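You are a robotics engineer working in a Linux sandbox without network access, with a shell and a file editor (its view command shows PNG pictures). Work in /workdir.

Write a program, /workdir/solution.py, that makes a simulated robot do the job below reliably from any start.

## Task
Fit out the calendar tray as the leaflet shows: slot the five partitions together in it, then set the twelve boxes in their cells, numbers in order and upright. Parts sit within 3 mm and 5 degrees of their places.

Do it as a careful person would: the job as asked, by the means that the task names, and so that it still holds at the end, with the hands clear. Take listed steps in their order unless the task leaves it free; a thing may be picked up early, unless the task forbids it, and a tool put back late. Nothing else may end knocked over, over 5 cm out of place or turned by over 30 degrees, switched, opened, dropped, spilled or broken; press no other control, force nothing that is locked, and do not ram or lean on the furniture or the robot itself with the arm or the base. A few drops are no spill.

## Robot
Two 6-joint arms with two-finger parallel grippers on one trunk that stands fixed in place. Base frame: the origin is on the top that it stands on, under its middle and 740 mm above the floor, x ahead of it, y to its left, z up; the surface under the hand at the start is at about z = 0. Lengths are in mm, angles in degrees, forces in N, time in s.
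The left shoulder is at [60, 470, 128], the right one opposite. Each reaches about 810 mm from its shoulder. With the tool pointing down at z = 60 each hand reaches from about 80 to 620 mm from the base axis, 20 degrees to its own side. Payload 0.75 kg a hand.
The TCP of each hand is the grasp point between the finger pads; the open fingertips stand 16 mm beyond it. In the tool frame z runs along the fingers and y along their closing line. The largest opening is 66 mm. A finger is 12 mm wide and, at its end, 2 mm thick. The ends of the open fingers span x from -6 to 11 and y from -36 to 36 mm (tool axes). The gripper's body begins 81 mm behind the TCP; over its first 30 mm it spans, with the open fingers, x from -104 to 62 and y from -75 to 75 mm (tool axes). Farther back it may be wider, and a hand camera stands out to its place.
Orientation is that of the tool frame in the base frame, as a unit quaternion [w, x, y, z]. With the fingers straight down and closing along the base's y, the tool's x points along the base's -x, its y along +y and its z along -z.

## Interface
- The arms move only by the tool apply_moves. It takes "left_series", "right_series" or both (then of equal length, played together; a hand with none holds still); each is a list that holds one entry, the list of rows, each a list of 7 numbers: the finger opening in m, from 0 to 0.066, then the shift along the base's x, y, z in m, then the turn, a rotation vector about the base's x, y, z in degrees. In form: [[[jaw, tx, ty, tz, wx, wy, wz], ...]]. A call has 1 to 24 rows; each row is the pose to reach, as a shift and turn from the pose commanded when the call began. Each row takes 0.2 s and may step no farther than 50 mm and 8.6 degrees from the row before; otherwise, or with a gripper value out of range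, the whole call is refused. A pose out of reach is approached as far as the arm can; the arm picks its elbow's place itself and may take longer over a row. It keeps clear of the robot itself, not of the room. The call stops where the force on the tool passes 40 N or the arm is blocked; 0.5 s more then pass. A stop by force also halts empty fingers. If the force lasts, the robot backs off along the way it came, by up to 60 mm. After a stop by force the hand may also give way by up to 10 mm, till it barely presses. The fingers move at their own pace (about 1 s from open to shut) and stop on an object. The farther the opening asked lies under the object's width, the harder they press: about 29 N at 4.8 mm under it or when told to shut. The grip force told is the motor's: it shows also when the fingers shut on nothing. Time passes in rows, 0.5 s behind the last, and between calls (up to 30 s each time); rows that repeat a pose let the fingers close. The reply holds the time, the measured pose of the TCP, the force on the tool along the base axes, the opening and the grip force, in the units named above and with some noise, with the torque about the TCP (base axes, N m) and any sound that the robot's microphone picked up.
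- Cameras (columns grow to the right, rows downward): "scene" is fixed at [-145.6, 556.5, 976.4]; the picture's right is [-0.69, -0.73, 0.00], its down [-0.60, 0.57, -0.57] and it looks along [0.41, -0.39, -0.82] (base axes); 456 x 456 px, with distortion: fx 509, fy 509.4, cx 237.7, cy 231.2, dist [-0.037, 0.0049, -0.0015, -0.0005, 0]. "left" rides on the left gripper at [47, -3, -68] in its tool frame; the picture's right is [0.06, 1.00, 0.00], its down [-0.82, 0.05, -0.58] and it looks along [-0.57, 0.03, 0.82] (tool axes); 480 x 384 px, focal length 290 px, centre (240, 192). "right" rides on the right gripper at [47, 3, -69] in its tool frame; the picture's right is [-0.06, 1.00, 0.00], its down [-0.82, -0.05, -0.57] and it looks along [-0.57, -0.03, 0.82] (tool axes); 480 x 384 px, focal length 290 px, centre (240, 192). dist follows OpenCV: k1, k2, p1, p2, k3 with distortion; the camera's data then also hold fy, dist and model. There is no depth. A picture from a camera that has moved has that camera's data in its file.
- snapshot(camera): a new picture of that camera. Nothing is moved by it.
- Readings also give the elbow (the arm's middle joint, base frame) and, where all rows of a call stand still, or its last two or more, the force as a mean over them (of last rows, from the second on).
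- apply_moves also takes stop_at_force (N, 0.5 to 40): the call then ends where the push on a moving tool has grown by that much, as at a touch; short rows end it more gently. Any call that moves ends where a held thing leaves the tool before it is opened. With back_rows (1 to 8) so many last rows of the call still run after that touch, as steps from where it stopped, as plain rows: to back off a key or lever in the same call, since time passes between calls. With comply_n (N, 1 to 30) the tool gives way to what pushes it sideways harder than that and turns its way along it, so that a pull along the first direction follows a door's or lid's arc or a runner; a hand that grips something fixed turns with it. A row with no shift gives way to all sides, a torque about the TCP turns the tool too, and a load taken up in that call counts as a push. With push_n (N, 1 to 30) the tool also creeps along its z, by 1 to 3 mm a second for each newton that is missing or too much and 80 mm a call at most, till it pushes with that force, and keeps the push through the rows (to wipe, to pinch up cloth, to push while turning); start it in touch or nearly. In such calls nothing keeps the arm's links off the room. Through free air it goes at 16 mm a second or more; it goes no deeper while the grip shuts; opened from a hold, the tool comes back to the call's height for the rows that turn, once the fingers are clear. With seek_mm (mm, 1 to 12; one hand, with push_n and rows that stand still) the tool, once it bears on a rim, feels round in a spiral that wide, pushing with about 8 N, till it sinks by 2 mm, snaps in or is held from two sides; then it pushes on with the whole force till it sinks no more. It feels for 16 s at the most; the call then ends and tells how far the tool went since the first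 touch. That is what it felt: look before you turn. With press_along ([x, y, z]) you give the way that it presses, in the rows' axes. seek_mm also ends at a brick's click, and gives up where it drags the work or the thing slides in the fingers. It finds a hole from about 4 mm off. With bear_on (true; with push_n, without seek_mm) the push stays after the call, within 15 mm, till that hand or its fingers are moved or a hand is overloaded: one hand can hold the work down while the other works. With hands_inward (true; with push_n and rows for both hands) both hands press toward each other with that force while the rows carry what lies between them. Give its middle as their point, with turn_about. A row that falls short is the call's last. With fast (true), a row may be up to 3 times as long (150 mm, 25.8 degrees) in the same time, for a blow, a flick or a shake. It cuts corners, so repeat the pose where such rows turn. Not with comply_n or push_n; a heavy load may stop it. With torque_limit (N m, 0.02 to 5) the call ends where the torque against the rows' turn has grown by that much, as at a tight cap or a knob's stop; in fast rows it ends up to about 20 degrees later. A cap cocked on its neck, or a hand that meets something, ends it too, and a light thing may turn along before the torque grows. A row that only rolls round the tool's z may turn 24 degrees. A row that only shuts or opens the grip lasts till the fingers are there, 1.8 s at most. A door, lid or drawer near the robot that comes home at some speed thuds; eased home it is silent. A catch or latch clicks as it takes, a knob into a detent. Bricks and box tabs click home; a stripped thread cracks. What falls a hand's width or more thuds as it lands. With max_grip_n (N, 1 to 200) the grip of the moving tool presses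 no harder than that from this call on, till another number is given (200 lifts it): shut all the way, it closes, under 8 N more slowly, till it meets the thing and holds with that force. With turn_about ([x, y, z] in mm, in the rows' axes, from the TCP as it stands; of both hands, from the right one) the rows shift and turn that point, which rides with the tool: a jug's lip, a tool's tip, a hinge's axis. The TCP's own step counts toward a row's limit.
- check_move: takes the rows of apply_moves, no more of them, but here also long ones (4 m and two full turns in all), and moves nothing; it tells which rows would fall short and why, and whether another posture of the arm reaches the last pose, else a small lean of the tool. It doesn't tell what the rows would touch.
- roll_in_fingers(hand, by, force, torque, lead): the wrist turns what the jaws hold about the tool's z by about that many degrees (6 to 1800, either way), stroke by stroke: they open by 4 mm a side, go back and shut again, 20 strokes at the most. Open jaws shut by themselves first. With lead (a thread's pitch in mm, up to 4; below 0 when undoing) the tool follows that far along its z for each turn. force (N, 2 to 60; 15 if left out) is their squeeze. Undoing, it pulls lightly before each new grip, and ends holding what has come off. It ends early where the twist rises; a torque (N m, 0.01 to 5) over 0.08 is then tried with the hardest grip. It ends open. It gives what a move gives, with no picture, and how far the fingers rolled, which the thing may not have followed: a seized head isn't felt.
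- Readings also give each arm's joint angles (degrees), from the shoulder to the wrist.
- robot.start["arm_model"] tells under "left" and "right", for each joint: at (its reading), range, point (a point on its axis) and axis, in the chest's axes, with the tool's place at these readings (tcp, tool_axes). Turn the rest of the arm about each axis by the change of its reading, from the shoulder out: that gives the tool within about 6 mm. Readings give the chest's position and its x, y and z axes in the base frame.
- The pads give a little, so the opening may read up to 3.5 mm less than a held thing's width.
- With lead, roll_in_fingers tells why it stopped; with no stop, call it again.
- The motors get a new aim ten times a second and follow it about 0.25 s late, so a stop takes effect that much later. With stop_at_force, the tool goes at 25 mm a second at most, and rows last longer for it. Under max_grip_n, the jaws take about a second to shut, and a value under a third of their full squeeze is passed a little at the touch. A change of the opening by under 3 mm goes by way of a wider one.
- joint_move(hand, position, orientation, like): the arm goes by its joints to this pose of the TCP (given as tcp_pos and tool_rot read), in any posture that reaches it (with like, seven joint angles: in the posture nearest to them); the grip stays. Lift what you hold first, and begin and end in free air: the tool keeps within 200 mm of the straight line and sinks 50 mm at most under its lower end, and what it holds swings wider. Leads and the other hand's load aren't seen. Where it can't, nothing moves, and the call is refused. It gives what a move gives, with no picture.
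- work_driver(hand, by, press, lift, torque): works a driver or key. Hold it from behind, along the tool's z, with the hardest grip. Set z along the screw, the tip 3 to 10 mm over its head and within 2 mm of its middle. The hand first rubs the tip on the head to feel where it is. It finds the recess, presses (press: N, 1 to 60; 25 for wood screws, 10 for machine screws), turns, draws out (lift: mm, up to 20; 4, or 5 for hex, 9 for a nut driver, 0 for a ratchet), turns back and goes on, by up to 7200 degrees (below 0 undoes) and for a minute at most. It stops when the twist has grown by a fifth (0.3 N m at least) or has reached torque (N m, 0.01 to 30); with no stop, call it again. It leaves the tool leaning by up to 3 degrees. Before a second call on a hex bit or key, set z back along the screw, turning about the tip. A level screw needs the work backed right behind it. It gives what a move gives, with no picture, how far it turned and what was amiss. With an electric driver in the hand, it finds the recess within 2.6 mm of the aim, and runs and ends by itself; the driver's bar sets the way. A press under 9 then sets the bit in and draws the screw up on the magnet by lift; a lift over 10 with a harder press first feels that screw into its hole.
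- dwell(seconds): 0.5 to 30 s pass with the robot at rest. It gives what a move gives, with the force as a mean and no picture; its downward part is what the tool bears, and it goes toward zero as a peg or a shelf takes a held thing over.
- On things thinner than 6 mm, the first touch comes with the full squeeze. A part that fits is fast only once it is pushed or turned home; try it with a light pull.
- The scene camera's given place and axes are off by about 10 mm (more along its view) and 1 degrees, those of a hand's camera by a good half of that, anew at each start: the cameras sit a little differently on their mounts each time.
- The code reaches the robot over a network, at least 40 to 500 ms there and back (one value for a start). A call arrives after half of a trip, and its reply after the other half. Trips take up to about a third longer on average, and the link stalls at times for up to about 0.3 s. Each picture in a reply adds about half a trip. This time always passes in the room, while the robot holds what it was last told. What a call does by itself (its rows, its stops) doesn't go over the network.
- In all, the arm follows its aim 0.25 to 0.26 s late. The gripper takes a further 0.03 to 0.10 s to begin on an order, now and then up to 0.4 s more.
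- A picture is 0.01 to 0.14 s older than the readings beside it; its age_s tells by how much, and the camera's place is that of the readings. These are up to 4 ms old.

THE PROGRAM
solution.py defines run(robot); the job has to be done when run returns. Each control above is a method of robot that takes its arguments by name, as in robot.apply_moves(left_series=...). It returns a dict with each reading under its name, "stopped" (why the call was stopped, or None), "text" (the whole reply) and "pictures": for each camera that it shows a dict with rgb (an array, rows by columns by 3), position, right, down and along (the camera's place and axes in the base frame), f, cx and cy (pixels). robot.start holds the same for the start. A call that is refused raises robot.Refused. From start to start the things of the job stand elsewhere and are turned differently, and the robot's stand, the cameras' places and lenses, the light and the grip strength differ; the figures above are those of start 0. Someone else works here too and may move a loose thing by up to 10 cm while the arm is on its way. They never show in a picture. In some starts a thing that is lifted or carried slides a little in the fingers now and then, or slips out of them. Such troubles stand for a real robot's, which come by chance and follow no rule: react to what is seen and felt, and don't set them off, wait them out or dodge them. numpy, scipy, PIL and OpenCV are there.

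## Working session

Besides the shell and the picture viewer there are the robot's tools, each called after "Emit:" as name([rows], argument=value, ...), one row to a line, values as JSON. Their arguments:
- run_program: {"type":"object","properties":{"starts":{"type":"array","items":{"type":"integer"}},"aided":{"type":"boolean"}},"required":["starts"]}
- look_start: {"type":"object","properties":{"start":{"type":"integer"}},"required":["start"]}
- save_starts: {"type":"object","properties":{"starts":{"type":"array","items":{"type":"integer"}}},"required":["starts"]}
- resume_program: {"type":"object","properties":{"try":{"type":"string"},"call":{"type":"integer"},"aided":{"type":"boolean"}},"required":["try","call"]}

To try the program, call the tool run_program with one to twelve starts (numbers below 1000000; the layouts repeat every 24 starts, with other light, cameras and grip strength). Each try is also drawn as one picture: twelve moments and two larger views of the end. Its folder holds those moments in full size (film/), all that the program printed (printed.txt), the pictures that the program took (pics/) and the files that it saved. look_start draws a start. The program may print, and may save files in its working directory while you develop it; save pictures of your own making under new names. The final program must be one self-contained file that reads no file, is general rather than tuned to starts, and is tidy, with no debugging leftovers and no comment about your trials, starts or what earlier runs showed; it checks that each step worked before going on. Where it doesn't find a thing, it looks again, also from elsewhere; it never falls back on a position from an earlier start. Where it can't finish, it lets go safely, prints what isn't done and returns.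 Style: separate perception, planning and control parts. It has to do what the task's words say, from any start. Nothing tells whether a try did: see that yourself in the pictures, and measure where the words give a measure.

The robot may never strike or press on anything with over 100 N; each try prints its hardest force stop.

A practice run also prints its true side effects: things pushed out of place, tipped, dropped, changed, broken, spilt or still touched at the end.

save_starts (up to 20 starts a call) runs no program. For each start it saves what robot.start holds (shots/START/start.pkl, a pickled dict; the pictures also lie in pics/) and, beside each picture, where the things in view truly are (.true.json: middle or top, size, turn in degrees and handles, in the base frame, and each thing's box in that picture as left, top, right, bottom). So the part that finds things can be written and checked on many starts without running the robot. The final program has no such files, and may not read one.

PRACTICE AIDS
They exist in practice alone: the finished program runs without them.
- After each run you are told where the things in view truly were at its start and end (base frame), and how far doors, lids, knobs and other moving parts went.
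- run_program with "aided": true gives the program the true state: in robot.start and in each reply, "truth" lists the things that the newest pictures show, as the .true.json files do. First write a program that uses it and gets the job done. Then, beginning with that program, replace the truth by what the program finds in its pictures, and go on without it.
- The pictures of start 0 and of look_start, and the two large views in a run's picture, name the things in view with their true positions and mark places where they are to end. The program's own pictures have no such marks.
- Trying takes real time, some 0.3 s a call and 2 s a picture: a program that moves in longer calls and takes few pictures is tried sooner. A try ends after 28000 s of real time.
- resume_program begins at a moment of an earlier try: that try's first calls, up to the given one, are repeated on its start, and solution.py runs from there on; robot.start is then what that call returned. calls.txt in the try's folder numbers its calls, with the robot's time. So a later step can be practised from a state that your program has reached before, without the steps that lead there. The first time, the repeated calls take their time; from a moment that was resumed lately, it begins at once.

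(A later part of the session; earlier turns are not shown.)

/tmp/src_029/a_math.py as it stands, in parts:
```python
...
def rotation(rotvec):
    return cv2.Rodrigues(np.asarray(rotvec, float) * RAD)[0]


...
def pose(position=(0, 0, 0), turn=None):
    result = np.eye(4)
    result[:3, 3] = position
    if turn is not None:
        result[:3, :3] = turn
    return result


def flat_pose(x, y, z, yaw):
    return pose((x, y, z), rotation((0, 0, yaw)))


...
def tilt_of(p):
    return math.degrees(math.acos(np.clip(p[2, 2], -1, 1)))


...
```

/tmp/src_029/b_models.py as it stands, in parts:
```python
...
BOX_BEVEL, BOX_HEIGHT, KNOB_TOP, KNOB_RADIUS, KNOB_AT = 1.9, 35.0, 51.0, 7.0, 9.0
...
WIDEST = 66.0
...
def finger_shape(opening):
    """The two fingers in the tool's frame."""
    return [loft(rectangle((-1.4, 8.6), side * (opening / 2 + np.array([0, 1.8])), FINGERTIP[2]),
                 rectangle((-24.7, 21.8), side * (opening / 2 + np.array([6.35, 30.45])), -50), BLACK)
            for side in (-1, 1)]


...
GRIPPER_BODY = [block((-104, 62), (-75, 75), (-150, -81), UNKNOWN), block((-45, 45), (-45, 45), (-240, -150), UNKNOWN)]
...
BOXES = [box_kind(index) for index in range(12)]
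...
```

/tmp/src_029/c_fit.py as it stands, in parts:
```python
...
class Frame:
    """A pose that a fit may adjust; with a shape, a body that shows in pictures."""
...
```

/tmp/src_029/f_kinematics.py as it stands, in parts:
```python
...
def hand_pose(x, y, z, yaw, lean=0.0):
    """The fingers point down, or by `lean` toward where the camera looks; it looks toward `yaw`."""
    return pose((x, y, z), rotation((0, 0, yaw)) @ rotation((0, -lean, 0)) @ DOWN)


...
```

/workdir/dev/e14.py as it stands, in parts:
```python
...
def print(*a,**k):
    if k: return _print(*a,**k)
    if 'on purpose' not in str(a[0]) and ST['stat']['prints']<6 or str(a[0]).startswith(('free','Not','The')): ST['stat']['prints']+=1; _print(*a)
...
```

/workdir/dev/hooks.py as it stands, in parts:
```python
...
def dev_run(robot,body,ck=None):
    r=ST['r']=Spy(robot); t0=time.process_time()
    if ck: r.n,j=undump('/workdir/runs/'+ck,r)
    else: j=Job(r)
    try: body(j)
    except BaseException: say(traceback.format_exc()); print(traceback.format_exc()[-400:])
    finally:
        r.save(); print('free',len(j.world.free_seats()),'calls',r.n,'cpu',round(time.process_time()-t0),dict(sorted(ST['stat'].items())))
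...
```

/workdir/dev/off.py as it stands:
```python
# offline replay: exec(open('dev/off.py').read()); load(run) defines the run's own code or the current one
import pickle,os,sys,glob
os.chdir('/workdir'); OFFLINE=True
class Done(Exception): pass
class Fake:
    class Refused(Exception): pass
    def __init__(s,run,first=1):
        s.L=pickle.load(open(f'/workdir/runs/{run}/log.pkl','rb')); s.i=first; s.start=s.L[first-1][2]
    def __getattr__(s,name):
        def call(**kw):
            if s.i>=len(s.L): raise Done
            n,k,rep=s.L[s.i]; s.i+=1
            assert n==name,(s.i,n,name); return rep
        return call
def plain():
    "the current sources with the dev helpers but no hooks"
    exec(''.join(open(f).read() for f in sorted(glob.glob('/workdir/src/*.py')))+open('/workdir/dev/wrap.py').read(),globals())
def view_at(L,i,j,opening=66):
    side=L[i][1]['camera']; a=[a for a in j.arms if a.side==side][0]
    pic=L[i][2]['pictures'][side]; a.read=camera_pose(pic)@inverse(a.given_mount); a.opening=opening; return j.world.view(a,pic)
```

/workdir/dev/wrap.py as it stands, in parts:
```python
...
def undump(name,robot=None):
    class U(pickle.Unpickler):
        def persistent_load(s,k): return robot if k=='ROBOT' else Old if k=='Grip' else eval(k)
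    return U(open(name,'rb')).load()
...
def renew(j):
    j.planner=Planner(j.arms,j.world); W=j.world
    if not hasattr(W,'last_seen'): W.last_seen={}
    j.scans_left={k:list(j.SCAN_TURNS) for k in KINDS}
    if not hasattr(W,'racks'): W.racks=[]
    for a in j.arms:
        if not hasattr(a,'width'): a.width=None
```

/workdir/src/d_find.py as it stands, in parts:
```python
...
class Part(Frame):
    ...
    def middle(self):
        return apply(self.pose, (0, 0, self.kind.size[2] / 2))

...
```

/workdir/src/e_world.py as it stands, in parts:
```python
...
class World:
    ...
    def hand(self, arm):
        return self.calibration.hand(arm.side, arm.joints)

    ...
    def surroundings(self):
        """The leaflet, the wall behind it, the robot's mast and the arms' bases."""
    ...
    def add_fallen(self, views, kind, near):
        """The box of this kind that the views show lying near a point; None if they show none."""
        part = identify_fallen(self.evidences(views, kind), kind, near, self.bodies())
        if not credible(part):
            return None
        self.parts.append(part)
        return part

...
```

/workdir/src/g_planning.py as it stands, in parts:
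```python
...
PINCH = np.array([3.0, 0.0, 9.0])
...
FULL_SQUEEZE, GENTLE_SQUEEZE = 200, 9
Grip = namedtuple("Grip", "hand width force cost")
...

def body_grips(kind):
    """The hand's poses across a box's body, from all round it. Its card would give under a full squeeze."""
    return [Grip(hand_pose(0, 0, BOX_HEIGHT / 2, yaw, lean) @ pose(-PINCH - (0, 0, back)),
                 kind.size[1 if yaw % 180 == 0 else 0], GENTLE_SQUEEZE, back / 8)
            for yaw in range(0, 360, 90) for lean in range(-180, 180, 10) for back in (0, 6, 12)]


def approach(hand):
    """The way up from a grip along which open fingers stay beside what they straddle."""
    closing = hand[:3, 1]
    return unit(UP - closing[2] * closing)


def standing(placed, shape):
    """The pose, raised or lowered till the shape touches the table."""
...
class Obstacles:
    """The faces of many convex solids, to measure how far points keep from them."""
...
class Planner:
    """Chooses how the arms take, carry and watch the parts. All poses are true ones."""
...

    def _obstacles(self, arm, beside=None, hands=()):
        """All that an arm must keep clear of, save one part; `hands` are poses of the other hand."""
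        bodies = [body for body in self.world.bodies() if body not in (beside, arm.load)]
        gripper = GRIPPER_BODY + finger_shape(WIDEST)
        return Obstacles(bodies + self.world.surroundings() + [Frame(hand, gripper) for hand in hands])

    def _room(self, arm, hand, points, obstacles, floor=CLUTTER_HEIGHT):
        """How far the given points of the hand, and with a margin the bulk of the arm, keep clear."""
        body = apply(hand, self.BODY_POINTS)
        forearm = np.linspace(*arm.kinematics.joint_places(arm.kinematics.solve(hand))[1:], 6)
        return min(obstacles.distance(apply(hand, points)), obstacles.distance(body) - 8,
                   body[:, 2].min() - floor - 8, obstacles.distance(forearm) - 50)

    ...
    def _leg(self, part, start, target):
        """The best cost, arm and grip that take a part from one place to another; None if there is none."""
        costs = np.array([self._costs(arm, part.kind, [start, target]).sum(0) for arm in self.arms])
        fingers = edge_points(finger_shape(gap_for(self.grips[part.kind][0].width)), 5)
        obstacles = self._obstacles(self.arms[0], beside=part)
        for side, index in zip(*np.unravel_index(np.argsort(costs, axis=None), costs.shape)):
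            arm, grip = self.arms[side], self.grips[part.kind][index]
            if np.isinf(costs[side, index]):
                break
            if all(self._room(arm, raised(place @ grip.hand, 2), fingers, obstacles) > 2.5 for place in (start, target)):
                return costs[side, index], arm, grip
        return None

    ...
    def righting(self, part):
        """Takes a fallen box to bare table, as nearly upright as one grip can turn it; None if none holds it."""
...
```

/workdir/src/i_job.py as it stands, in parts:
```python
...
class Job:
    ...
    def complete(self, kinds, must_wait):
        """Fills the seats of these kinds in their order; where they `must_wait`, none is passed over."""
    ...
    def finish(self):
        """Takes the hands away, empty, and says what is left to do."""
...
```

View /workdir/runs/030_start204/763fallen.png

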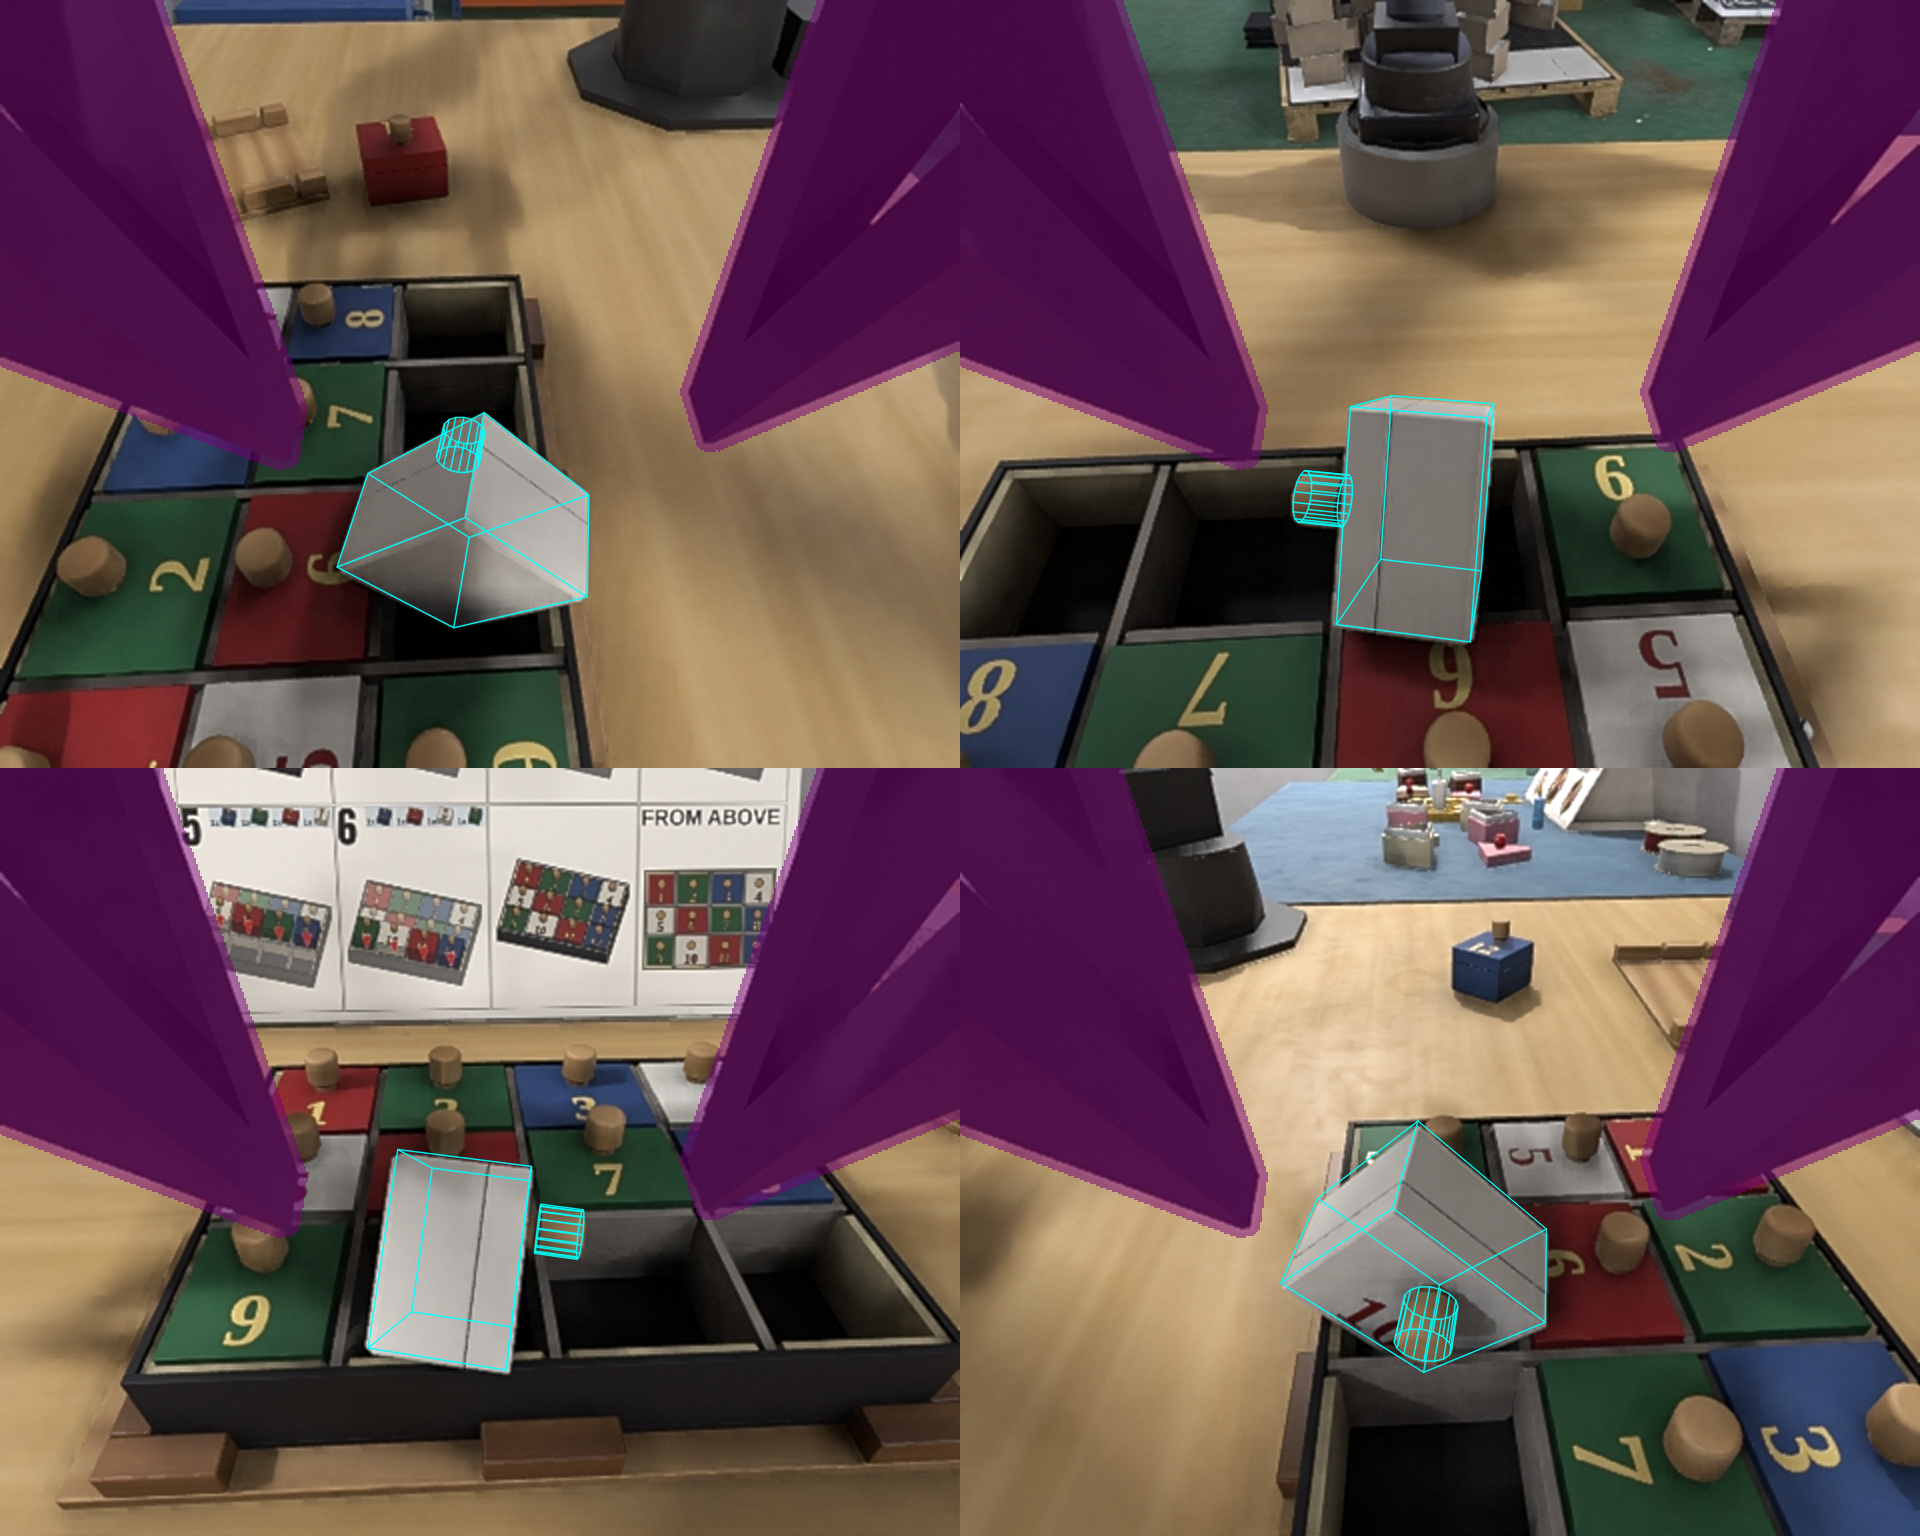

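```bash
cd /workdir && cat src/a_math.py src/b_models.py
```

```text
import contextlib
import itertools
import math
from collections import Counter, namedtuple
from functools import cached_property

import cv2
import numpy as np
from scipy.spatial.transform import Rotation

# =====================================================================================
# Poses: 4 x 4 matrices, lengths in mm, angles in degrees
# =====================================================================================

RAD = math.pi / 180
UP = np.array([0.0, 0.0, 1.0])


def rotation(rotvec):
    return cv2.Rodrigues(np.asarray(rotvec, float) * RAD)[0]


def rotvec_of(matrix):
    return Rotation.from_matrix(matrix[:3, :3]).as_rotvec(degrees=True)


def pose(position=(0, 0, 0), turn=None):
    result = np.eye(4)
    result[:3, 3] = position
    if turn is not None:
        result[:3, :3] = turn
    return result


def flat_pose(x, y, z, yaw):
    return pose((x, y, z), rotation((0, 0, yaw)))


def inverse(p):
    return pose(-p[:3, :3].T @ p[:3, 3], p[:3, :3].T)


def apply(p, points):
    return np.asarray(points, float) @ p[:3, :3].T + p[:3, 3]


def nudged(p, step):
    """The pose after a small step (shift, rotation vector) in its own axes."""
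    return p @ pose(step[:3], rotation(step[3:]))


def shifted(p, shift):
    """The pose, or the poses, after a shift along the base's axes."""
    return pose(shift) @ p


def raised(p, height):
    return shifted(p, (0, 0, height))


def turned_about(point, rotvec):
    return pose(point, rotation(rotvec)) @ pose(-np.asarray(point, float))


def difference(a, b):
    """The shift and the turn, both in the base's axes, that lead from pose a to pose b."""
    return np.r_[b[:3, 3] - a[:3, 3], rotvec_of(b[:3, :3] @ a[:3, :3].T)]


def displaced(p, change):
    return pose(p[:3, 3] + change[:3], rotation(change[3:]) @ p[:3, :3])


def step_between(a, b):
    """The step in a's axes that leads from pose a to pose b."""
    relative = inverse(a) @ b
    return np.r_[relative[:3, 3], rotvec_of(relative)]


def step_transfer(relative):
    """Maps a step of one frame to the same motion seen in a frame placed at `relative` in it."""
    turn, (x, y, z) = relative[:3, :3].T, relative[:3, 3]
    result = np.zeros((6, 6))
    result[:3, :3] = result[3:, 3:] = turn
    result[:3, 3:] = turn @ np.array([[0, z, -y], [-z, 0, x], [y, -x, 0]]) * RAD
    return result


def yaw_of(p):
    return math.degrees(math.atan2(p[1, 0], p[0, 0]))


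def tilt_of(p):
    return math.degrees(math.acos(np.clip(p[2, 2], -1, 1)))


def wrapped(angle):
    return (angle + 180) % 360 - 180


def unit(vectors):
    vectors = np.asarray(vectors, float)
    return vectors / np.maximum(np.linalg.norm(vectors, axis=-1, keepdims=True), 1e-9)


def spread(*sigmas):
    """A covariance matrix from standard deviations."""
    return np.diag(np.square(np.array(sigmas, float)))


# =====================================================================================
# The kit as the leaflet shows it, and the hand, as sets of convex solids
# =====================================================================================

# Each material's log brightness, red against blue, and green against both.
MATERIALS = np.array([(5.03, 0.56, 0.09), (4.00, 0.05, -0.01), (5.05, 0.35, 0.08), (4.85, 0.22, 0.01),
                      (4.40, 0.98, -0.43), (4.35, -0.02, 0.36), (4.50, -0.50, -0.06), (5.30, 0.13, 0.02),
                      (4.80, 0.30, 0.00)], np.float32)
SHADE = np.array([-0.9, 0.25, 0.05])  # What an upright face gains where only the table lights it.
WOOD, BLACK, CREAM, GREY, RED, GREEN, BLUE, WHITE, UNKNOWN = range(len(MATERIALS))

# The tray's frame lies on the table under its middle: x along the rows, y toward the first row.
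FLOOR, NEST = 10.0, 18.5
CARD, CARD_HEIGHT = 3.0, 32.0
RIM = FLOOR + CARD_HEIGHT + 1.6
INSIDE = np.array([213.0, 150.0])
SLOT, LEAD_IN = 3.9, (1.9, 3.0)
LONG_GROOVES, SHORT_GROOVES = (23.5, -23.5), (-59.0, 0.0, 59.0)
COLUMNS = ((-83.5, 44), (-29.5, 54), (29.5, 54), (83.5, 44))
ROWS = ((50, 48), (0, 42), (-50, 48))
BOX_COLOURS = (RED, GREEN, BLUE, WHITE, WHITE, RED, GREEN, BLUE, GREEN, WHITE, RED, BLUE)
BOX_BEVEL, BOX_HEIGHT, KNOB_TOP, KNOB_RADIUS, KNOB_AT = 1.9, 35.0, 51.0, 7.0, 9.0
RACK_FLOOR, RACK_HEIGHT = 5.0, 18.0

FINGERTIP = np.array([3.6, 0.0, 16.0])
WIDEST = 66.0

Solid = namedtuple("Solid", "corners edges normals offsets material")


class Kind:
    def __init__(self, name, size, colour, shape):
        self.name, self.size, self.colour, self.shape = name, np.array(size), colour, shape
        self.is_box = colour != GREY


class Seat:
    """A kind of part's place, in the tray's frame."""

    def __init__(self, kind, placed):
        self.kind, self.pose = kind, placed


def loft(lower, upper, material):
    """The convex solid between two parallel rings of corners."""
    rings = np.array([lower, upper], float)
    following = np.roll(rings, -1, axis=1)
    edges = np.concatenate([np.stack([rings, following], 2).reshape(-1, 2, 3), rings.transpose(1, 0, 2)])
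    sides = following[0] - rings[0]
    cap = np.cross(sides[0], sides[1])
    normals = unit(np.vstack([np.cross(sides, rings[1] - rings[0]), cap, cap]))
    anchors = np.vstack([rings[0], rings[:, 0]])
    normals *= np.sign(np.sum(normals * (anchors - rings.mean((0, 1))), 1))[:, None]
    return Solid(rings.reshape(-1, 3), edges, normals, np.sum(normals * anchors, 1), material)


def prism(outline, extent, axes, material):
    """A convex outline in the first two of `axes`, drawn out along the third."""
    rings = np.zeros((2, len(outline), 3))
    rings[:, :, axes[:2]] = outline
    rings[:, :, axes[2]] = np.reshape(extent, (2, 1))
    return loft(*rings, material)


def rectangle(xs, ys, z):
    return [(xs[0], ys[0], z), (xs[1], ys[0], z), (xs[1], ys[1], z), (xs[0], ys[1], z)]


def block(xs, ys, zs, material):
    return loft(rectangle(xs, ys, zs[0]), rectangle(xs, ys, zs[1]), material)


def teeth(length, slots, root, tip):
    """Outlines of the pieces between slots that open, with a lead-in, at the height `tip`."""
    ends = [-length / 2, *(slot + side * SLOT / 2 for slot in sorted(slots) for side in (-1, 1)), length / 2]
    knee = tip - math.copysign(LEAD_IN[1], tip - root)
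    for i in range(0, len(ends), 2):
        a, b = ends[i:i + 2]
        left = [(a + LEAD_IN[0], tip), (a, knee)] if i else [(a, tip)]
        right = [(b, knee), (b - LEAD_IN[0], tip)] if i + 2 < len(ends) else [(b, tip)]
        yield [(a, root), (b, root), *right, *left]


def tray_shape():
    (a, b), top = INSIDE / 2, FLOOR + CARD_HEIGHT
    (liner_a, liner_b), (wall_a, wall_b), (nest_a, nest_b) = (INSIDE / 2 + k * CARD for k in (1, 2, 6))
    solids = [block((-liner_a, liner_a), (-liner_b, liner_b), (0, FLOOR), BLACK)]
    for k in (-1, 1):
        solids += [block((-wall_a, wall_a), (k * liner_b, k * wall_b), (0, RIM), BLACK),
                   block((k * liner_a, k * wall_a), (-liner_b, liner_b), (0, RIM), BLACK),
                   block((-nest_a, nest_a), (k * wall_b, k * nest_b), (0, NEST), UNKNOWN),
                   block((k * wall_a, k * nest_a), (-wall_b, wall_b), (0, NEST), UNKNOWN)]
        solids += [prism(tooth, (k * b, k * liner_b), [0, 2, 1], CREAM)
                   for tooth in teeth(2 * liner_a, SHORT_GROOVES, FLOOR, top)]
        solids += [prism(tooth, (k * a, k * liner_a), [1, 2, 0], CREAM)
                   for tooth in teeth(2 * b, LONG_GROOVES, FLOOR, top)]
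    return solids


def partition_kind(name, span, slots, slots_up):
    """A partition's frame lies under the middle of its lower edge, x along it."""
    length, faces = span + 2 * CARD - 1, (-CARD / 2, CARD / 2)
    spine, tip = (0, CARD_HEIGHT) if slots_up else (CARD_HEIGHT, 0)
    shape = [block((-length / 2, length / 2), faces, (spine, CARD_HEIGHT / 2), GREY)]
    shape += [prism(tooth, faces, [0, 2, 1], GREY) for tooth in teeth(length, slots, CARD_HEIGHT / 2, tip)]
    return Kind(name, (length, CARD, CARD_HEIGHT), GREY, shape)


def box_kind(index):
    """A box's frame lies under its middle, y toward the top of its number, where the knob is."""
    width, depth, colour = COLUMNS[index % 4][1], ROWS[index // 4][1], BOX_COLOURS[index]
    angles = np.arange(16) * math.pi / 8
    knob = np.c_[np.cos(angles), np.sin(angles)] * KNOB_RADIUS + (0, KNOB_AT)
    shape = [block((-width / 2, width / 2), (-depth / 2, depth / 2), (BOX_BEVEL, BOX_HEIGHT), colour),
             prism(knob, (BOX_HEIGHT + 4, KNOB_TOP), [0, 1, 2], WOOD)]
    return Kind(f"box {index + 1}", (width, depth, BOX_HEIGHT), colour, shape)


def finger_shape(opening):
    """The two fingers in the tool's frame."""
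    return [loft(rectangle((-1.4, 8.6), side * (opening / 2 + np.array([0, 1.8])), FINGERTIP[2]),
                 rectangle((-24.7, 21.8), side * (opening / 2 + np.array([6.35, 30.45])), -50), BLACK)
            for side in (-1, 1)]


def finger_mounts(opening):
    """What carries the fingers, as far as the hand's own camera sees it."""
    return [block((-25, 22), (side * (opening / 2 + 4), side * 80), (-52, -38.5), UNKNOWN) for side in (-1, 1)]


GRIPPER_BODY = [block((-104, 62), (-75, 75), (-150, -81), UNKNOWN), block((-45, 45), (-45, 45), (-240, -150), UNKNOWN)]
TRAY = tray_shape()
LEAFLET = [block((-210, 210), (0, 2), (0, 297), WHITE)]
LONG = partition_kind("long partition", INSIDE[0], SHORT_GROOVES, slots_up=True)
SHORT = partition_kind("short partition", INSIDE[1], LONG_GROOVES, slots_up=False)
BOXES = [box_kind(index) for index in range(12)]
KINDS = (LONG, SHORT, *BOXES)

# What goes where in the tray's frame, in the leaflet's order.
SEATS = ([Seat(LONG, flat_pose(0, y, FLOOR, 0)) for y in LONG_GROOVES]
         + [Seat(SHORT, flat_pose(x, 0, FLOOR, 90)) for x in SHORT_GROOVES]
         + [Seat(kind, flat_pose(COLUMNS[i % 4][0], ROWS[i // 4][0], FLOOR, 0)) for i, kind in enumerate(BOXES)])
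```

```bash
cd /workdir && cat dev/t46.py; cat dev/hooks.py | head -80; cat dev/full.py
```

```text
exec(open('/workdir/dev/off.py').read()); plain(); import re
from multiprocessing import Pool
cv2.setNumThreads(1)
def one(f):
    n,W,views,kind,near=undump(f); t0=time.process_time()
    l=[l for l in open(os.path.dirname(f)+'/dev.txt') if f'[{n}] FALLEN' in l][0]; true=l[l.index(' true ')+6:l.index(' cpu')]
    p=identify_fallen(W.evidences(views,kind),kind,near,W.bodies())
    sheet(f'view/f{f[14:17]}_{n}.png',[draw(v,(),[p],scale=1) for v in views],4)
    return f'{f[14:17]} {n} {kind.name} {apply(p.pose,(0,0,25.5)).round()} {yaw_of(p.pose):.0f} {tilt_of(p.pose):.0f} a {p.agreement:.2f} m {p.merit:.0f} | {true} {time.process_time()-t0:.0f}s'
fs=sorted(f for a in sys.argv[1:] for f in glob.glob('runs/'+a))
with Pool(2) as P:
    for r in P.imap(one,fs): print(r)
import builtins
def show(name,views,fit=None,bodies=()):
    sheet(name+'.png',[draw(v,fit.samples if fit else (),bodies,scale=2) for v in views],min(len(views),2))
ST={'r':None,'stat':Counter()}
def N(): return ST['r'].n
def hook(cls,name):
    def deco(f):
        old=getattr(cls,name); setattr(cls,name,lambda s,*a,**k: f(old,s,*a,**k))
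    return deco
@hook(Driver,'_play')
def _(old,s,paths,**kw):
    try: return old(s,paths,**kw)
    finally:
        for a in paths: say(f'   [{N()}] {a.side[0]} at',a.read[:3,3],'miss',difference(a.meant,a.read),'F',np.round(s.robot.last[a.side+'_force']).astype(int),a.opening,*(['rel',step_between(ST['t'],s.world.hand(a)@inverse(a.grip))] if a.load and ST.get('t') is not None else []))
@hook(World,'_fit_load')
def _(old,s,arm,views,leeway,swing):
    g0=arm.grip; f=old(s,arm,views,leeway,swing); p=arm.load
    say(f'  [{N()}] follow',leeway+swing/100,np.array([f.agreement(b,v) for v in views for b in (p,s.tray)]).ravel(),'slid',step_between(inverse(g0),inverse(views[0].carrier.pose)@p.pose),'rel',step_between(ST['t'],p.pose) if ST.get('t') is not None else '')
    if not f.confirms(p,s.tray) and not swing or ST.get('pics'): show(f'{N()}follow{leeway}',views,f)
    if not f.confirms(p,s.tray): ST['stat']['unsure']+=1
    return f
@hook(World,'refine')
def _(old,s,v,p):
    p0=p.pose; r=old(s,v,p); say(f'  [{N()}] refine',p.kind.name,r,step_between(p0,p.pose))
    if not r or ST.get('pics'): show(f'{N()}refine',[v],None,[p])
    return r
@hook(World,'recognise')
def _(old,s,v,p):
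    p0,k=p.pose,p.kind; r=old(s,v,p); say(f'  [{N()}] recognise',k.name,'->',p.kind.name,r,step_between(p0,p.pose))
    if not r or k is not p.kind or ST.get('pics'): show(f'{N()}recognise',[v],None,[p]); ST['stat']['notthere' if not r else 'otherkind' if k is not p.kind else 'pics']+=1
    return r
@hook(World,'update')
def _(old,s,views,doubted=None):
    b=list(s.parts); old(s,views,doubted)
    say(f'  [{N()}] update: gone',[p.kind.name for p in b if p not in s.parts],'new',[(p.kind.name,*np.round(p.pose[:2,3]).astype(int).tolist(),round(yaw_of(p.pose)),round(float(p.agreement),2)) for p in s.parts if p not in b])
@hook(World,'calibrate')
def _(old,s,v):
    r=old(s,v); say('  calibrate',v.side,r); return r
@hook(Job,'pick')
def _(old,s,part,move):
    ST['t']=None; say(f'== [{N()}]',part.kind.name,move.arm.side,'from',part.pose[:2,3],round(yaw_of(part.pose)),'to',move.target[:2,3],'seat' if move.seat else 'table','grip',move.grip.hand[:3,3],'w',move.grip.width,'lean',round(180-tilt_of(part.pose@move.grip.hand)),'tilt',round(tilt_of(part.pose)),'->',round(tilt_of(move.target)))
    old(s,part,move)
@hook(Job,'place')
def _(old,s,arm,target,seat):
    ST['t']=target; old(s,arm,target,seat); ST['t']=None
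@hook(World,'_fit_seated')
def _(old,s,p,views,leeway):
    f=old(s,p,views,leeway); t=s.place_of(p.seat)
    say(f'  [{N()}] seated',p.kind.name,leeway,np.array([f.agreement(b,v) for v in views for b in (p,s.tray)]).ravel(),'rel',step_between(t,p.pose),'sits',sits_at(p,t))
    if not sits_at(p,t) or f.agreement(p)[0]<.65 or not f.confirms(p,s.tray) or ST.get('pics'): show(f'{N()}seated{leeway}',views,f)
    return f
@hook(Job,'press')
def _(old,s,p,t):
    say(f'  [{N()}] PRESS',p.kind.name); ST['stat']['press'+p.kind.name[0]]+=1; old(s,p,t)
@hook(Job,'insert')
def _(old,s,arm,watchers,target,attempt):
    key=('B' if arm.load.is_box else 'P')+str(attempt)
    try: old(s,arm,watchers,target,attempt); ST['stat'][key+'+']+=1
    except Trouble as t: say(f'  [{N()}] INSERT FAILED',t); ST['stat'][key+'-']+=1; raise
@hook(Job,'fill')
def _(old,s,kind):
    try: old(s,kind)
    except Trouble as t: say(f'[{N()}] TROUBLE',kind.name,t); raise
    dump((N(),s),f'ck{16-len(s.world.free_seats())}.pkl')
@hook(Job,'inspect')
def _(old,s,kinds):
    say(f'== [{N()}] INSPECT'); n=N(); old(s,kinds); ST['stat']['insp'+str(N()-n)]+=1
@hook(Job,'survey')
def _(old,s):
    old(s); say('survey: tray',s.world.tray.pose[:3,3],len(s.world.parts),'parts'); dump((N(),s),'ck_survey.pkl')
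def dev_run(robot,body,ck=None):
    r=ST['r']=Spy(robot); t0=time.process_time()
    if ck: r.n,j=undump('/workdir/runs/'+ck,r)
    else: j=Job(r)
    try: body(j)
    except BaseException: say(traceback.format_exc()); print(traceback.format_exc()[-400:])
    finally:
        r.save(); print('free',len(j.world.free_seats()),'calls',r.n,'cpu',round(time.process_time()-t0),dict(sorted(ST['stat'].items())))
def true_of(kind):
    t=ST['r'].truth; NUM='one two three four five six seven eight nine ten eleven twelve'.split()
def body(j):
    try: j.run()
    finally: j.finish()
def run(robot): dev_run(robot,body)
```

```bash
cd /workdir && cp -r src /tmp/src_030 && cat dev/ed.py && python - <<'EOF'
exec(open('/workdir/dev/ed.py').read())
p='src/g_planning.py'
s=open(p).read()
old=s[s.index('def body_grips(kind):'):s.index('def approach(hand):')]
new='''def body_grips(kind):
    """The hand's poses from all round a box, across its sides or across lid and bottom beside the knob.

    Its card would give under a full squeeze.
    """
    holds = [(flat_pose(0, 0, BOX_HEIGHT / 2, yaw), kind.size[1 if yaw % 180 == 0 else 0], back)
             for yaw in range(0, 360, 90) for back in (0, 6, 12)]
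    holds += [(pose((x, y, BOX_HEIGHT / 2), rotation((roll, 0, 0))), BOX_HEIGHT, 0)
              for x, y in ((0, -8), (-13, -5), (13, -5)) for roll in (90, -90)]
    return [Grip(at @ hand_pose(0, 0, 0, 0, lean) @ pose(-PINCH - (0, 0, back)), width, GENTLE_SQUEEZE, back / 8)
            for at, width, back in holds for lean in range(-180, 180, 10)]


'''
s=s.replace(old,new)
old=s[s.index('    def _obstacles(self'):s.index('    def _room(self')]
new='''    def _obstacles(self, arm, beside=None, hands=(), more=()):
        """All that an arm must keep clear of, save one part; `hands` are poses of the other hand."""
        bodies = [body for body in self.world.bodies() if body not in (beside, arm.load)]
        gripper = GRIPPER_BODY + finger_shape(WIDEST)
        return Obstacles([*bodies, *self.world.surroundings(), *(Frame(hand, gripper) for hand in hands), *more])

'''
s=s.replace(old,new)
s=s.replace('''        obstacles = self._obstacles(self.arms[0], beside=part)
        for _, grip, lean in''','''        obstacles = self._obstacles(self.arms[0], beside=part, more=[Frame(part.pose, part.shape[1:])])
        for _, grip, lean in''')
open(p,'w').write(s)
EOF
cat dev/off.py; cat > dev/t47.py <<'EOF'
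exec(open('/workdir/dev/off.py').read()); plain(); import re
from multiprocessing import Pool
cv2.setNumThreads(1)
def one(f):
    n,W,views,kind,near=undump(f); 
    p=W.add_fallen(views,kind,near)
    if not p: return f+' none'
    for a in W.arms: a.load=None
    P=Planner(W.arms,W); t0=time.process_time(); m=P.righting(p)
    return f'{f[5:17]} {n} {kind.name} tilt {tilt_of(p.pose):.0f} at {p.middle.round()} -> '+(f'{m.arm.side} w {m.grip.width} at {m.grip.hand[:3,3].round()} steep {180-tilt_of(p.pose@m.grip.hand):.0f} to {m.target[:3,3].round()} tilt {tilt_of(m.target):.0f}' if m else 'NONE')+f' {time.process_time()-t0:.1f}s'
fs=sorted(f for a in sys.argv[1:] for f in glob.glob('runs/'+a))
with Pool(2) as P:
    for r in P.imap(one,fs): print(r)
EOF
dev/mk.sh dev/hooks.py dev/full.py; ls runs/030_start204/fallen*; timeout 550 python dev/t47.py '030_start204/fallen*.pkl'
```

```text
def sub(f,a,b):
    f='/workdir/'+f; s=open(f).read(); assert s.count(a)==1,(f,a,s.count(a)); open(f,'w').write(s.replace(a,b))
def between(f,a,b,new):
    f='/workdir/'+f; s=open(f).read(); i=s.index(a); k=s.index(b,i) if b else len(s); open(f,'w').write(s[:i]+new+s[k:])
# offline replay: exec(open('dev/off.py').read()); load(run) defines the run's own code or the current one
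import pickle,os,sys,glob
os.chdir('/workdir'); OFFLINE=True
class Done(Exception): pass
class Fake:
    class Refused(Exception): pass
    def __init__(s,run,first=1):
        s.L=pickle.load(open(f'/workdir/runs/{run}/log.pkl','rb')); s.i=first; s.start=s.L[first-1][2]
    def __getattr__(s,name):
        def call(**kw):
            if s.i>=len(s.L): raise Done
            n,k,rep=s.L[s.i]; s.i+=1
            assert n==name,(s.i,n,name); return rep
        return call
def plain():
    "the current sources with the dev helpers but no hooks"
    exec(''.join(open(f).read() for f in sorted(glob.glob('/workdir/src/*.py')))+open('/workdir/dev/wrap.py').read(),globals())
def view_at(L,i,j,opening=66):
    side=L[i][1]['camera']; a=[a for a in j.arms if a.side==side][0]
    pic=L[i][2]['pictures'][side]; a.read=camera_pose(pic)@inverse(a.given_mount); a.opening=opening; return j.world.view(a,pic)
runs/030_start204/fallen380.pkl
runs/030_start204/fallen478.pkl
runs/030_start204/fallen697.pkl
runs/030_start204/fallen763.pkl
runs/030_start204/fallen785.pkl
runs/030_start204/fallen810.pkl
runs/030_start204/fallen833.pkl
runs/030_start204/fallen855.pkl
030_start204 380 box 3 tilt 30 at [373. -59.  48.] -> right w 14.0 at [ 0. 14. 52.] steep 15 to [ 183. -153.   -2.] tilt 0 0.1s
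030_start204 478 box 5 tilt 41 at [319.  53.  58.] -> left w 14.0 at [-3. 13. 52.] steep 26 to [183.  72.  -2.] tilt 0 0.1s
030_start204 697 box 9 tilt 3 at [261.  22.  60.] -> left w 44.0 at [-0. -3. 26.] steep 3 to [183.  72.  -2.] tilt 0 0.1s
030_start204 763 box 10 tilt 92 at [271.  -3.  57.] -> left w 35.0 at [-21.  -0.  18.] steep 5 to [125.  57.  36.] tilt 90 0.0s
030_start204 785 box 10 tilt 93 at [271.  -3.  59.] -> left w 35.0 at [-21.  -0.  18.] steep 6 to [125.  57.  36.] tilt 90 0.0s
030_start204 810 box 10 tilt 92 at [271.  -3.  58.] -> left w 35.0 at [-21.  -0.  18.] steep 5 to [125.  57.  36.] tilt 90 0.0s
030_start204 833 box 10 tilt 92 at [271.  -3.  57.] -> left w 35.0 at [-21.  -0.  18.] steep 5 to [125.  57.  36.] tilt 90 0.0s
030_start204 855 box 10 tilt 93 at [271.  -3.  59.] -> left w 35.0 at [-21.  -0.  18.] steep 5 to [125.  57.  36.] tilt 90 0.0s
```

```bash
cd /workdir && ls runs/030_start204/*.pkl | tr '\n' ' '; grep -n "^==\|TROUBLE" runs/030_start204/dev.txt | tail -14; cat dev/wrap.py | head -70
```

```text
runs/030_start204/ck0.pkl runs/030_start204/ck1.pkl runs/030_start204/ck10.pkl runs/030_start204/ck11.pkl runs/030_start204/ck12.pkl runs/030_start204/ck13.pkl runs/030_start204/ck14.pkl runs/030_start204/ck15.pkl runs/030_start204/ck2.pkl runs/030_start204/ck3.pkl runs/030_start204/ck4.pkl runs/030_start204/ck5.pkl runs/030_start204/ck6.pkl runs/030_start204/ck7.pkl runs/030_start204/ck8.pkl runs/030_start204/ck9.pkl runs/030_start204/ck_survey.pkl runs/030_start204/evid368.pkl runs/030_start204/evid380.pkl runs/030_start204/evid468.pkl runs/030_start204/evid478.pkl runs/030_start204/evid687.pkl runs/030_start204/evid697.pkl runs/030_start204/evid751.pkl runs/030_start204/evid763.pkl runs/030_start204/evid775.pkl runs/030_start204/evid785.pkl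 runs/030_start204/evid798.pkl runs/030_start204/evid810.pkl runs/030_start204/evid822.pkl runs/030_start204/evid833.pkl runs/030_start204/evid845.pkl runs/030_start204/evid855.pkl runs/030_start204/fallen380.pkl runs/030_start204/fallen478.pkl runs/030_start204/fallen697.pkl runs/030_start204/fallen763.pkl runs/030_start204/fallen785.pkl runs/030_start204/fallen810.pkl runs/030_start204/fallen833.pkl runs/030_start204/fallen855.pkl runs/030_start204/log.pkl 563:== [628] box 8 right from [170.63  57.5 ] 140 to [ 322.91 -112.13] seat grip [-3.55 10.29 52.  ] w 14.0 lean 5 tilt 1 -> 0
590:== [659] box 9 left from [125.71 -28.11] 41 to [273.33  55.  ] seat grip [ 2.89  6.57 52.  ] w 14.0 lean 5 tilt 0 -> 0
605:[675] TROUBLE box 9 dropped on purpose
621:== [697] box 9 left from [260.09  21.79] -71 to [273.33  55.  ] seat grip [-2.89 11.43 52.  ] w 14.0 lean 7 tilt 3 -> 0
647:== [725] box 10 left from [333.57 187.17] -59 to [273.2   1. ] seat grip [-1.29  5.45 52.  ] w 14.0 lean 5 tilt 0 -> 0
661:[739] TROUBLE box 10 dropped on purpose
678:[763] TROUBLE box 10 no hand can take it to its place
692:[785] TROUBLE box 10 no hand can take it to its place
706:[810] TROUBLE box 10 no hand can take it to its place
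719:[833] TROUBLE box 10 no hand can take it to its place
733:[855] TROUBLE box 10 no hand can take it to its place
737:== [858] box 11 right from [ 305.71 -299.04] 10 to [273.05 -58.  ] seat grip [ 3.55 10.29 52.  ] w 14.0 lean 5 tilt 0 -> 0
773:== [898] box 12 left from [333.01 327.07] -41 to [ 272.91 -112.  ] seat grip [-4.52  5.21 51.61] w 14.0 lean 20 tilt 0 -> 0
796:== [925] INSPECT


# ---------------- dev wrapper ----------------
import pickle,time,sys,os,io,traceback
np.set_printoptions(linewidth=200,suppress=True,precision=2)
LOG=open('dev.txt','w') if not globals().get('OFFLINE') else sys.stdout
def say(*a): print(*a,file=LOG,flush=True)
def _ids():
    G=globals(); d={id(v):k for k,v in G.items() if isinstance(v,type) and v.__module__==Frame.__module__}
    for k in ('LONG','SHORT','TRAY','LEAFLET'): d[id(G[k])]=k
    for k in ('BOXES','SEATS'):
        for i,v in enumerate(G[k]): d[id(v)]=f'{k}[{i}]'
    return d
def dump(obj,name):
    ids=_ids()
    class P(pickle.Pickler):
        def persistent_id(s,o): return 'ROBOT' if isinstance(o,Spy) else ids.get(id(o))
    with open(name,'wb') as f: P(f).dump(obj)
class Old:
    def __new__(c,*a): return object.__new__(c)
def undump(name,robot=None):
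    class U(pickle.Unpickler):
        def persistent_load(s,k): return robot if k=='ROBOT' else Old if k=='Grip' else eval(k)
    return U(open(name,'rb')).load()
class Spy:
    def __init__(s,robot,n=0): s.r=robot; s.start=robot.start; s.Refused=robot.Refused; s.log=[('start',{},robot.start)]; s.n=n; s.truth={}; s.last=robot.start
    def __getattr__(s,name):
        def call(**kw):
            s.n+=1; rep=getattr(s.r,name)(**kw); s.log.append((name,kw,rep))
            if 'time_s' in rep: s.last=rep
            if rep.get('truth'): s.truth=rep['truth']
            if rep.get('stopped'): say(f'   [{s.n}] STOPPED',rep['stopped'])
            t=rep.get('text','')
            for l in t.split('\n'):
                if l and not l.startswith(('time_s','left_','right_','chest','truth','left joints','right joints')) and name!='snapshot': say(f'   [{s.n}] text:',l[:200])
            return rep
        return call
    def save(s): pickle.dump(s.log,open('log.pkl','wb'))
def draw(view, samples=(), bodies=(), scale=2, rot=True):
    im=cv2.resize(view.rgb[:,:,::-1],None,fx=scale,fy=scale,interpolation=cv2.INTER_CUBIC)
    cov=cv2.resize(view.covered,None,fx=scale,fy=scale,interpolation=cv2.INTER_NEAREST)>0
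    im[cov]=im[cov]//2+np.array([60,0,60],np.uint8)
    P=lambda p:tuple(np.clip(np.rint(((np.asarray(p)+.5)*scale-.5)*16),-1e6,1e6).astype(int).tolist())
    for b in bodies:
        for s in b.shape:
            px,d=view.project(apply(b.pose,s.edges))
            for e,dd in zip(px,d):
                if dd.min()>10: cv2.line(im,P(e[0]),P(e[1]),(255,255,0),1,cv2.LINE_AA,4)
    for s in samples:
        if s.view is not view: continue
        px=view.project(apply(s.body.pose,s.points))[0]
        for p,m,c in zip(px,s.matched(),s.crease):
            cv2.circle(im,P(p),20,((255,255,0) if c else (0,255,0)) if m else ((255,0,255) if c else (0,0,255)),-1,cv2.LINE_AA,4)
    return np.ascontiguousarray(im[::-1,::-1]) if rot and im.shape[0]!=im.shape[1] else im
def sheet(name,ims,cols):
    ims=list(ims); h=max(i.shape[0] for i in ims); w=max(i.shape[1] for i in ims)
    ims=[cv2.copyMakeBorder(i,0,h-i.shape[0],0,w-i.shape[1],0) for i in ims]
    while len(ims)%cols: ims.append(np.zeros_like(ims[0]))
    cv2.imwrite(name,np.vstack([np.hstack(ims[i:i+cols]) for i in range(0,len(ims),cols)]))
def label(im,t,y=20):
    cv2.putText(im,t,(5,y),0,.6,(0,0,0),4);cv2.putText(im,t,(5,y),0,.6,(0,255,255),1);return im
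Grips=namedtuple("Grips","hands costs")
def renew(j):
    j.planner=Planner(j.arms,j.world); W=j.world
    if not hasattr(W,'last_seen'): W.last_seen={}
    j.scans_left={k:list(j.SCAN_TURNS) for k in KINDS}
    if not hasattr(W,'racks'): W.racks=[]
    for a in j.arms:
        if not hasattr(a,'width'): a.width=None
```

```bash
cd /workdir && cat > dev/e15.py <<'EOF'
def body(j):
    renew(j); j.ROUNDS=1
    try: j.complete(BOXES,False)
    finally: j.finish()
def run(robot): dev_run(robot,body,'030_start204/ck15.pkl')
EOF
python - <<'EOF'
exec(open('/workdir/dev/off.py').read()); plain()
print(undump('runs/030_start204/ck15.pkl')[0])
EOF
dev/mk.sh dev/hooks.py dev/e15.py; sed -n 1,200p src/h_control.py
```

```text
925


# =====================================================================================
# Control
# =====================================================================================

class Trouble(Exception):
    """A step didn't work."""


Source = namedtuple("Source", "pose seat hand")


def tool_pose(reply, side):
    w, x, y, z = reply[f"{side}_tool_rot"]
    return pose(reply[f"{side}_tcp_pos"], Rotation.from_quat([x, y, z, w]).as_matrix())


def camera_pose(picture):
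    axes = np.array([picture["right"], picture["down"], picture["along"]]).T
    return pose(picture["position"], Rotation.from_matrix(axes).as_matrix())


class Arm:
    """One arm: what it reads, where it is meant to be, what it was told for that, and what it holds."""

    def __init__(self, side, start):
        self.side, self.sign = side, 1 if side == "right" else -1
        self.kinematics = Kinematics(start["arm_model"][side], start["chest position"])
        self.read, self.opening = tool_pose(start, side), start[f"{side}_opening"]
        self.given_mount = inverse(self.read) @ camera_pose(start["pictures"][side])
        self.mount, self.tint = self.given_mount, 0
        self.jaw, self.heading, self.bias = WIDEST, np.zeros(6), np.zeros(6)
        self.load = self.grip = self.width = self.source = None
        self.resume()

    @property
    def joints(self):
        return self.kinematics.solve(self.read)

    @property
    def holds(self):
        """Whether the shut fingers stand as far apart as they do on the load."""
        return self.load is not None and 0.8 * self.width - 1.5 < self.opening < self.width + 3

    def posed(self, x, y, z, yaw, lean):
        """A pose that is given for the right hand, mirrored for the left one."""
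        return hand_pose(x, y * self.sign, z, yaw * self.sign, lean)

    def resume(self):
        """Goes on from where the arm stands, when its last command isn't known."""
        self.meant, self.trips = self.read, 0
        self.told = self.command_for(self.read)

    def command_for(self, goal):
        """The command under which the arm moves on to a pose, in spite of its joints' sag and friction."""
        joints = self.kinematics.solve(goal)
        change = joints - self.kinematics.solve(self.meant)
        self.meant, self.heading = goal, np.where(np.abs(change) > 0.03, np.sign(change), self.heading)
        lever = math.sin(RAD * (joints[1] + self.kinematics.crank)) + math.sin(RAD * (joints[1] + joints[2]))
        sag = np.array([0, 0.9 * lever - 0.1, 0.33, 0, 0.05, 0])
        play = np.array([0.1, 0.23 + 0.6 * lever, 0.45, 0.12, 0.18, 0.15])
        return displaced(self.kinematics.forward(joints - sag + play * self.heading), self.bias)

    def learn_bias(self, gain):
        """Takes up a share of the miss that the arm shows in free air."""
        miss = gain * difference(self.read, self.meant)
        self.bias, self.meant = self.bias + miss, displaced(self.meant, -miss)

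    def row(self, command):
        change = difference(self.told, command)
        return [self.jaw / 1000, *(change[:3] / 1000).tolist(), *change[3:].tolist()]


class Driver:
    """Moves the arms and takes the pictures."""

    ROWS_A_CALL = 20
    BLOCKED_LAG = 7.0
    RUN_UP = np.array([0, 0.6, 0.6, 0, -1.2, 0])

    def __init__(self, robot, world):
        self.robot, self.world = robot, world

    def snapshot(self, arm):
        picture = self.robot.snapshot(camera=arm.side)["pictures"][arm.side]
        arm.read = camera_pose(picture) @ inverse(arm.given_mount)
        return picture

    def look(self, arm):
        return self.world.view(arm, self.snapshot(arm))

    def _play(self, paths, **limits):
        """Runs arms through poses in terms of their readings."""
        commands = {}
        for arm, path in paths.items():
            corners = [arm.told, *(arm.command_for(goal) for goal in path + path[-1:])]
            commands[arm] = [row for a, b in zip(corners, corners[1:]) for row in straight(a, b)]
        count = max(len(rows) for rows in commands.values())
        for first in range(0, count, self.ROWS_A_CALL):
            series, before = {}, {arm: arm.told for arm in commands}
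            for arm, rows in commands.items():
                rows = (rows + rows[-1:] * count)[first:min(first + self.ROWS_A_CALL, count)]
                series[f"{arm.side}_series"], arm.told = [[arm.row(row) for row in rows]], rows[-1]
            try:
                reply = self.robot.apply_moves(**series, **limits)
            except self.robot.Refused as refusal:
                for arm in paths:
                    arm.told, arm.meant = before[arm], arm.read
                raise Trouble(f"the move was refused: {refusal}") from refusal
            for arm in self.world.arms:
                arm.read, arm.opening = tool_pose(reply, arm.side), reply[f"{arm.side}_opening"]
            if reply["stopped"]:
                for arm in paths:
                    arm.resume()
                raise Trouble(f"the move was stopped: {reply['stopped']}")

    def _reading_for(self, arm, hand):
        return arm.kinematics.forward(self.world.calibration.joints(arm.side, arm.kinematics.within_reach(hand)))

    def travel(self, routes):
        """Takes arms through free air along routes of true poses."""
        self._play({arm: [self._reading_for(arm, hand) for hand in route] for arm, route in routes.items()})
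        for arm in routes:
            arm.trips += 1
            arm.learn_bias(max(0.25, 1 / arm.trips))

    def _creep(self, arm, readings, pace):
        corners = [arm.meant, *readings]
        self._play({arm: [row for a, b in zip(corners, corners[1:]) for row in straight(a, b, pace)]})

    def glide(self, arm, hands, pace=3.0):
        """Takes a hand through true poses by `pace` mm a row; it may bear on things."""
        self._creep(arm, [self._reading_for(arm, hand) for hand in hands], pace)

    def lower(self, arm, hand, heights, way=UP):
        """Comes straight down over a true pose through these heights; tells whether the way was free."""
        for height in heights:
            if self.held_up(arm):
                return False
            self.glide(arm, [shifted(hand, height * way)])
        return not self.held_up(arm)

    def home_in(self, arm, hand, heights, way=UP):
        """Comes down over a true pose in free air and corrects its aim at these heights.

        Shoulder and elbow take a run-up to each, so that they slide the same way as on the way ahead.
        """
        for height in heights:
            goal = self._reading_for(arm, shifted(hand, height * way))
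            run_up = arm.kinematics.forward(arm.kinematics.solve(goal) - self.RUN_UP)
            self._creep(arm, [run_up, run_up, goal], pace=3)
            if height < heights[0] and self.held_up(arm):
                raise Trouble("something is in the way")
            arm.learn_bias(0.5)

    def make_up_depth(self, arm):
        """Pushes on by as much as the hand has stayed over its aim, unless it is plainly blocked."""
        lag = arm.read[2, 3] - arm.meant[2, 3]
        if 1.5 < lag < self.BLOCKED_LAG:
            self._creep(arm, [raised(arm.meant, -min(lag, 4))], pace=1)

    def held_up(self, arm):
        return arm.read[2, 3] - arm.meant[2, 3] > self.BLOCKED_LAG

    def lift(self, arm, height):
        """Goes straight up from where the hand stands, slowly at first."""
        hand, arm.meant = self.world.hand(arm), arm.read
        self.glide(arm, [raised(hand, min(height, 10))])
        if height > 10:
            self.glide(arm, [raised(hand, height)], pace=6)

    def set_jaw(self, arm, opening, force=FULL_SQUEEZE):
        """Opens or shuts the fingers with the joints at ease; a gentle squeeze takes longer."""
        arm.jaw, arm.heading = opening, np.zeros(6)
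        self._play({arm: [arm.meant] * (2 if force == FULL_SQUEEZE else 7)}, max_grip_n=force)
```

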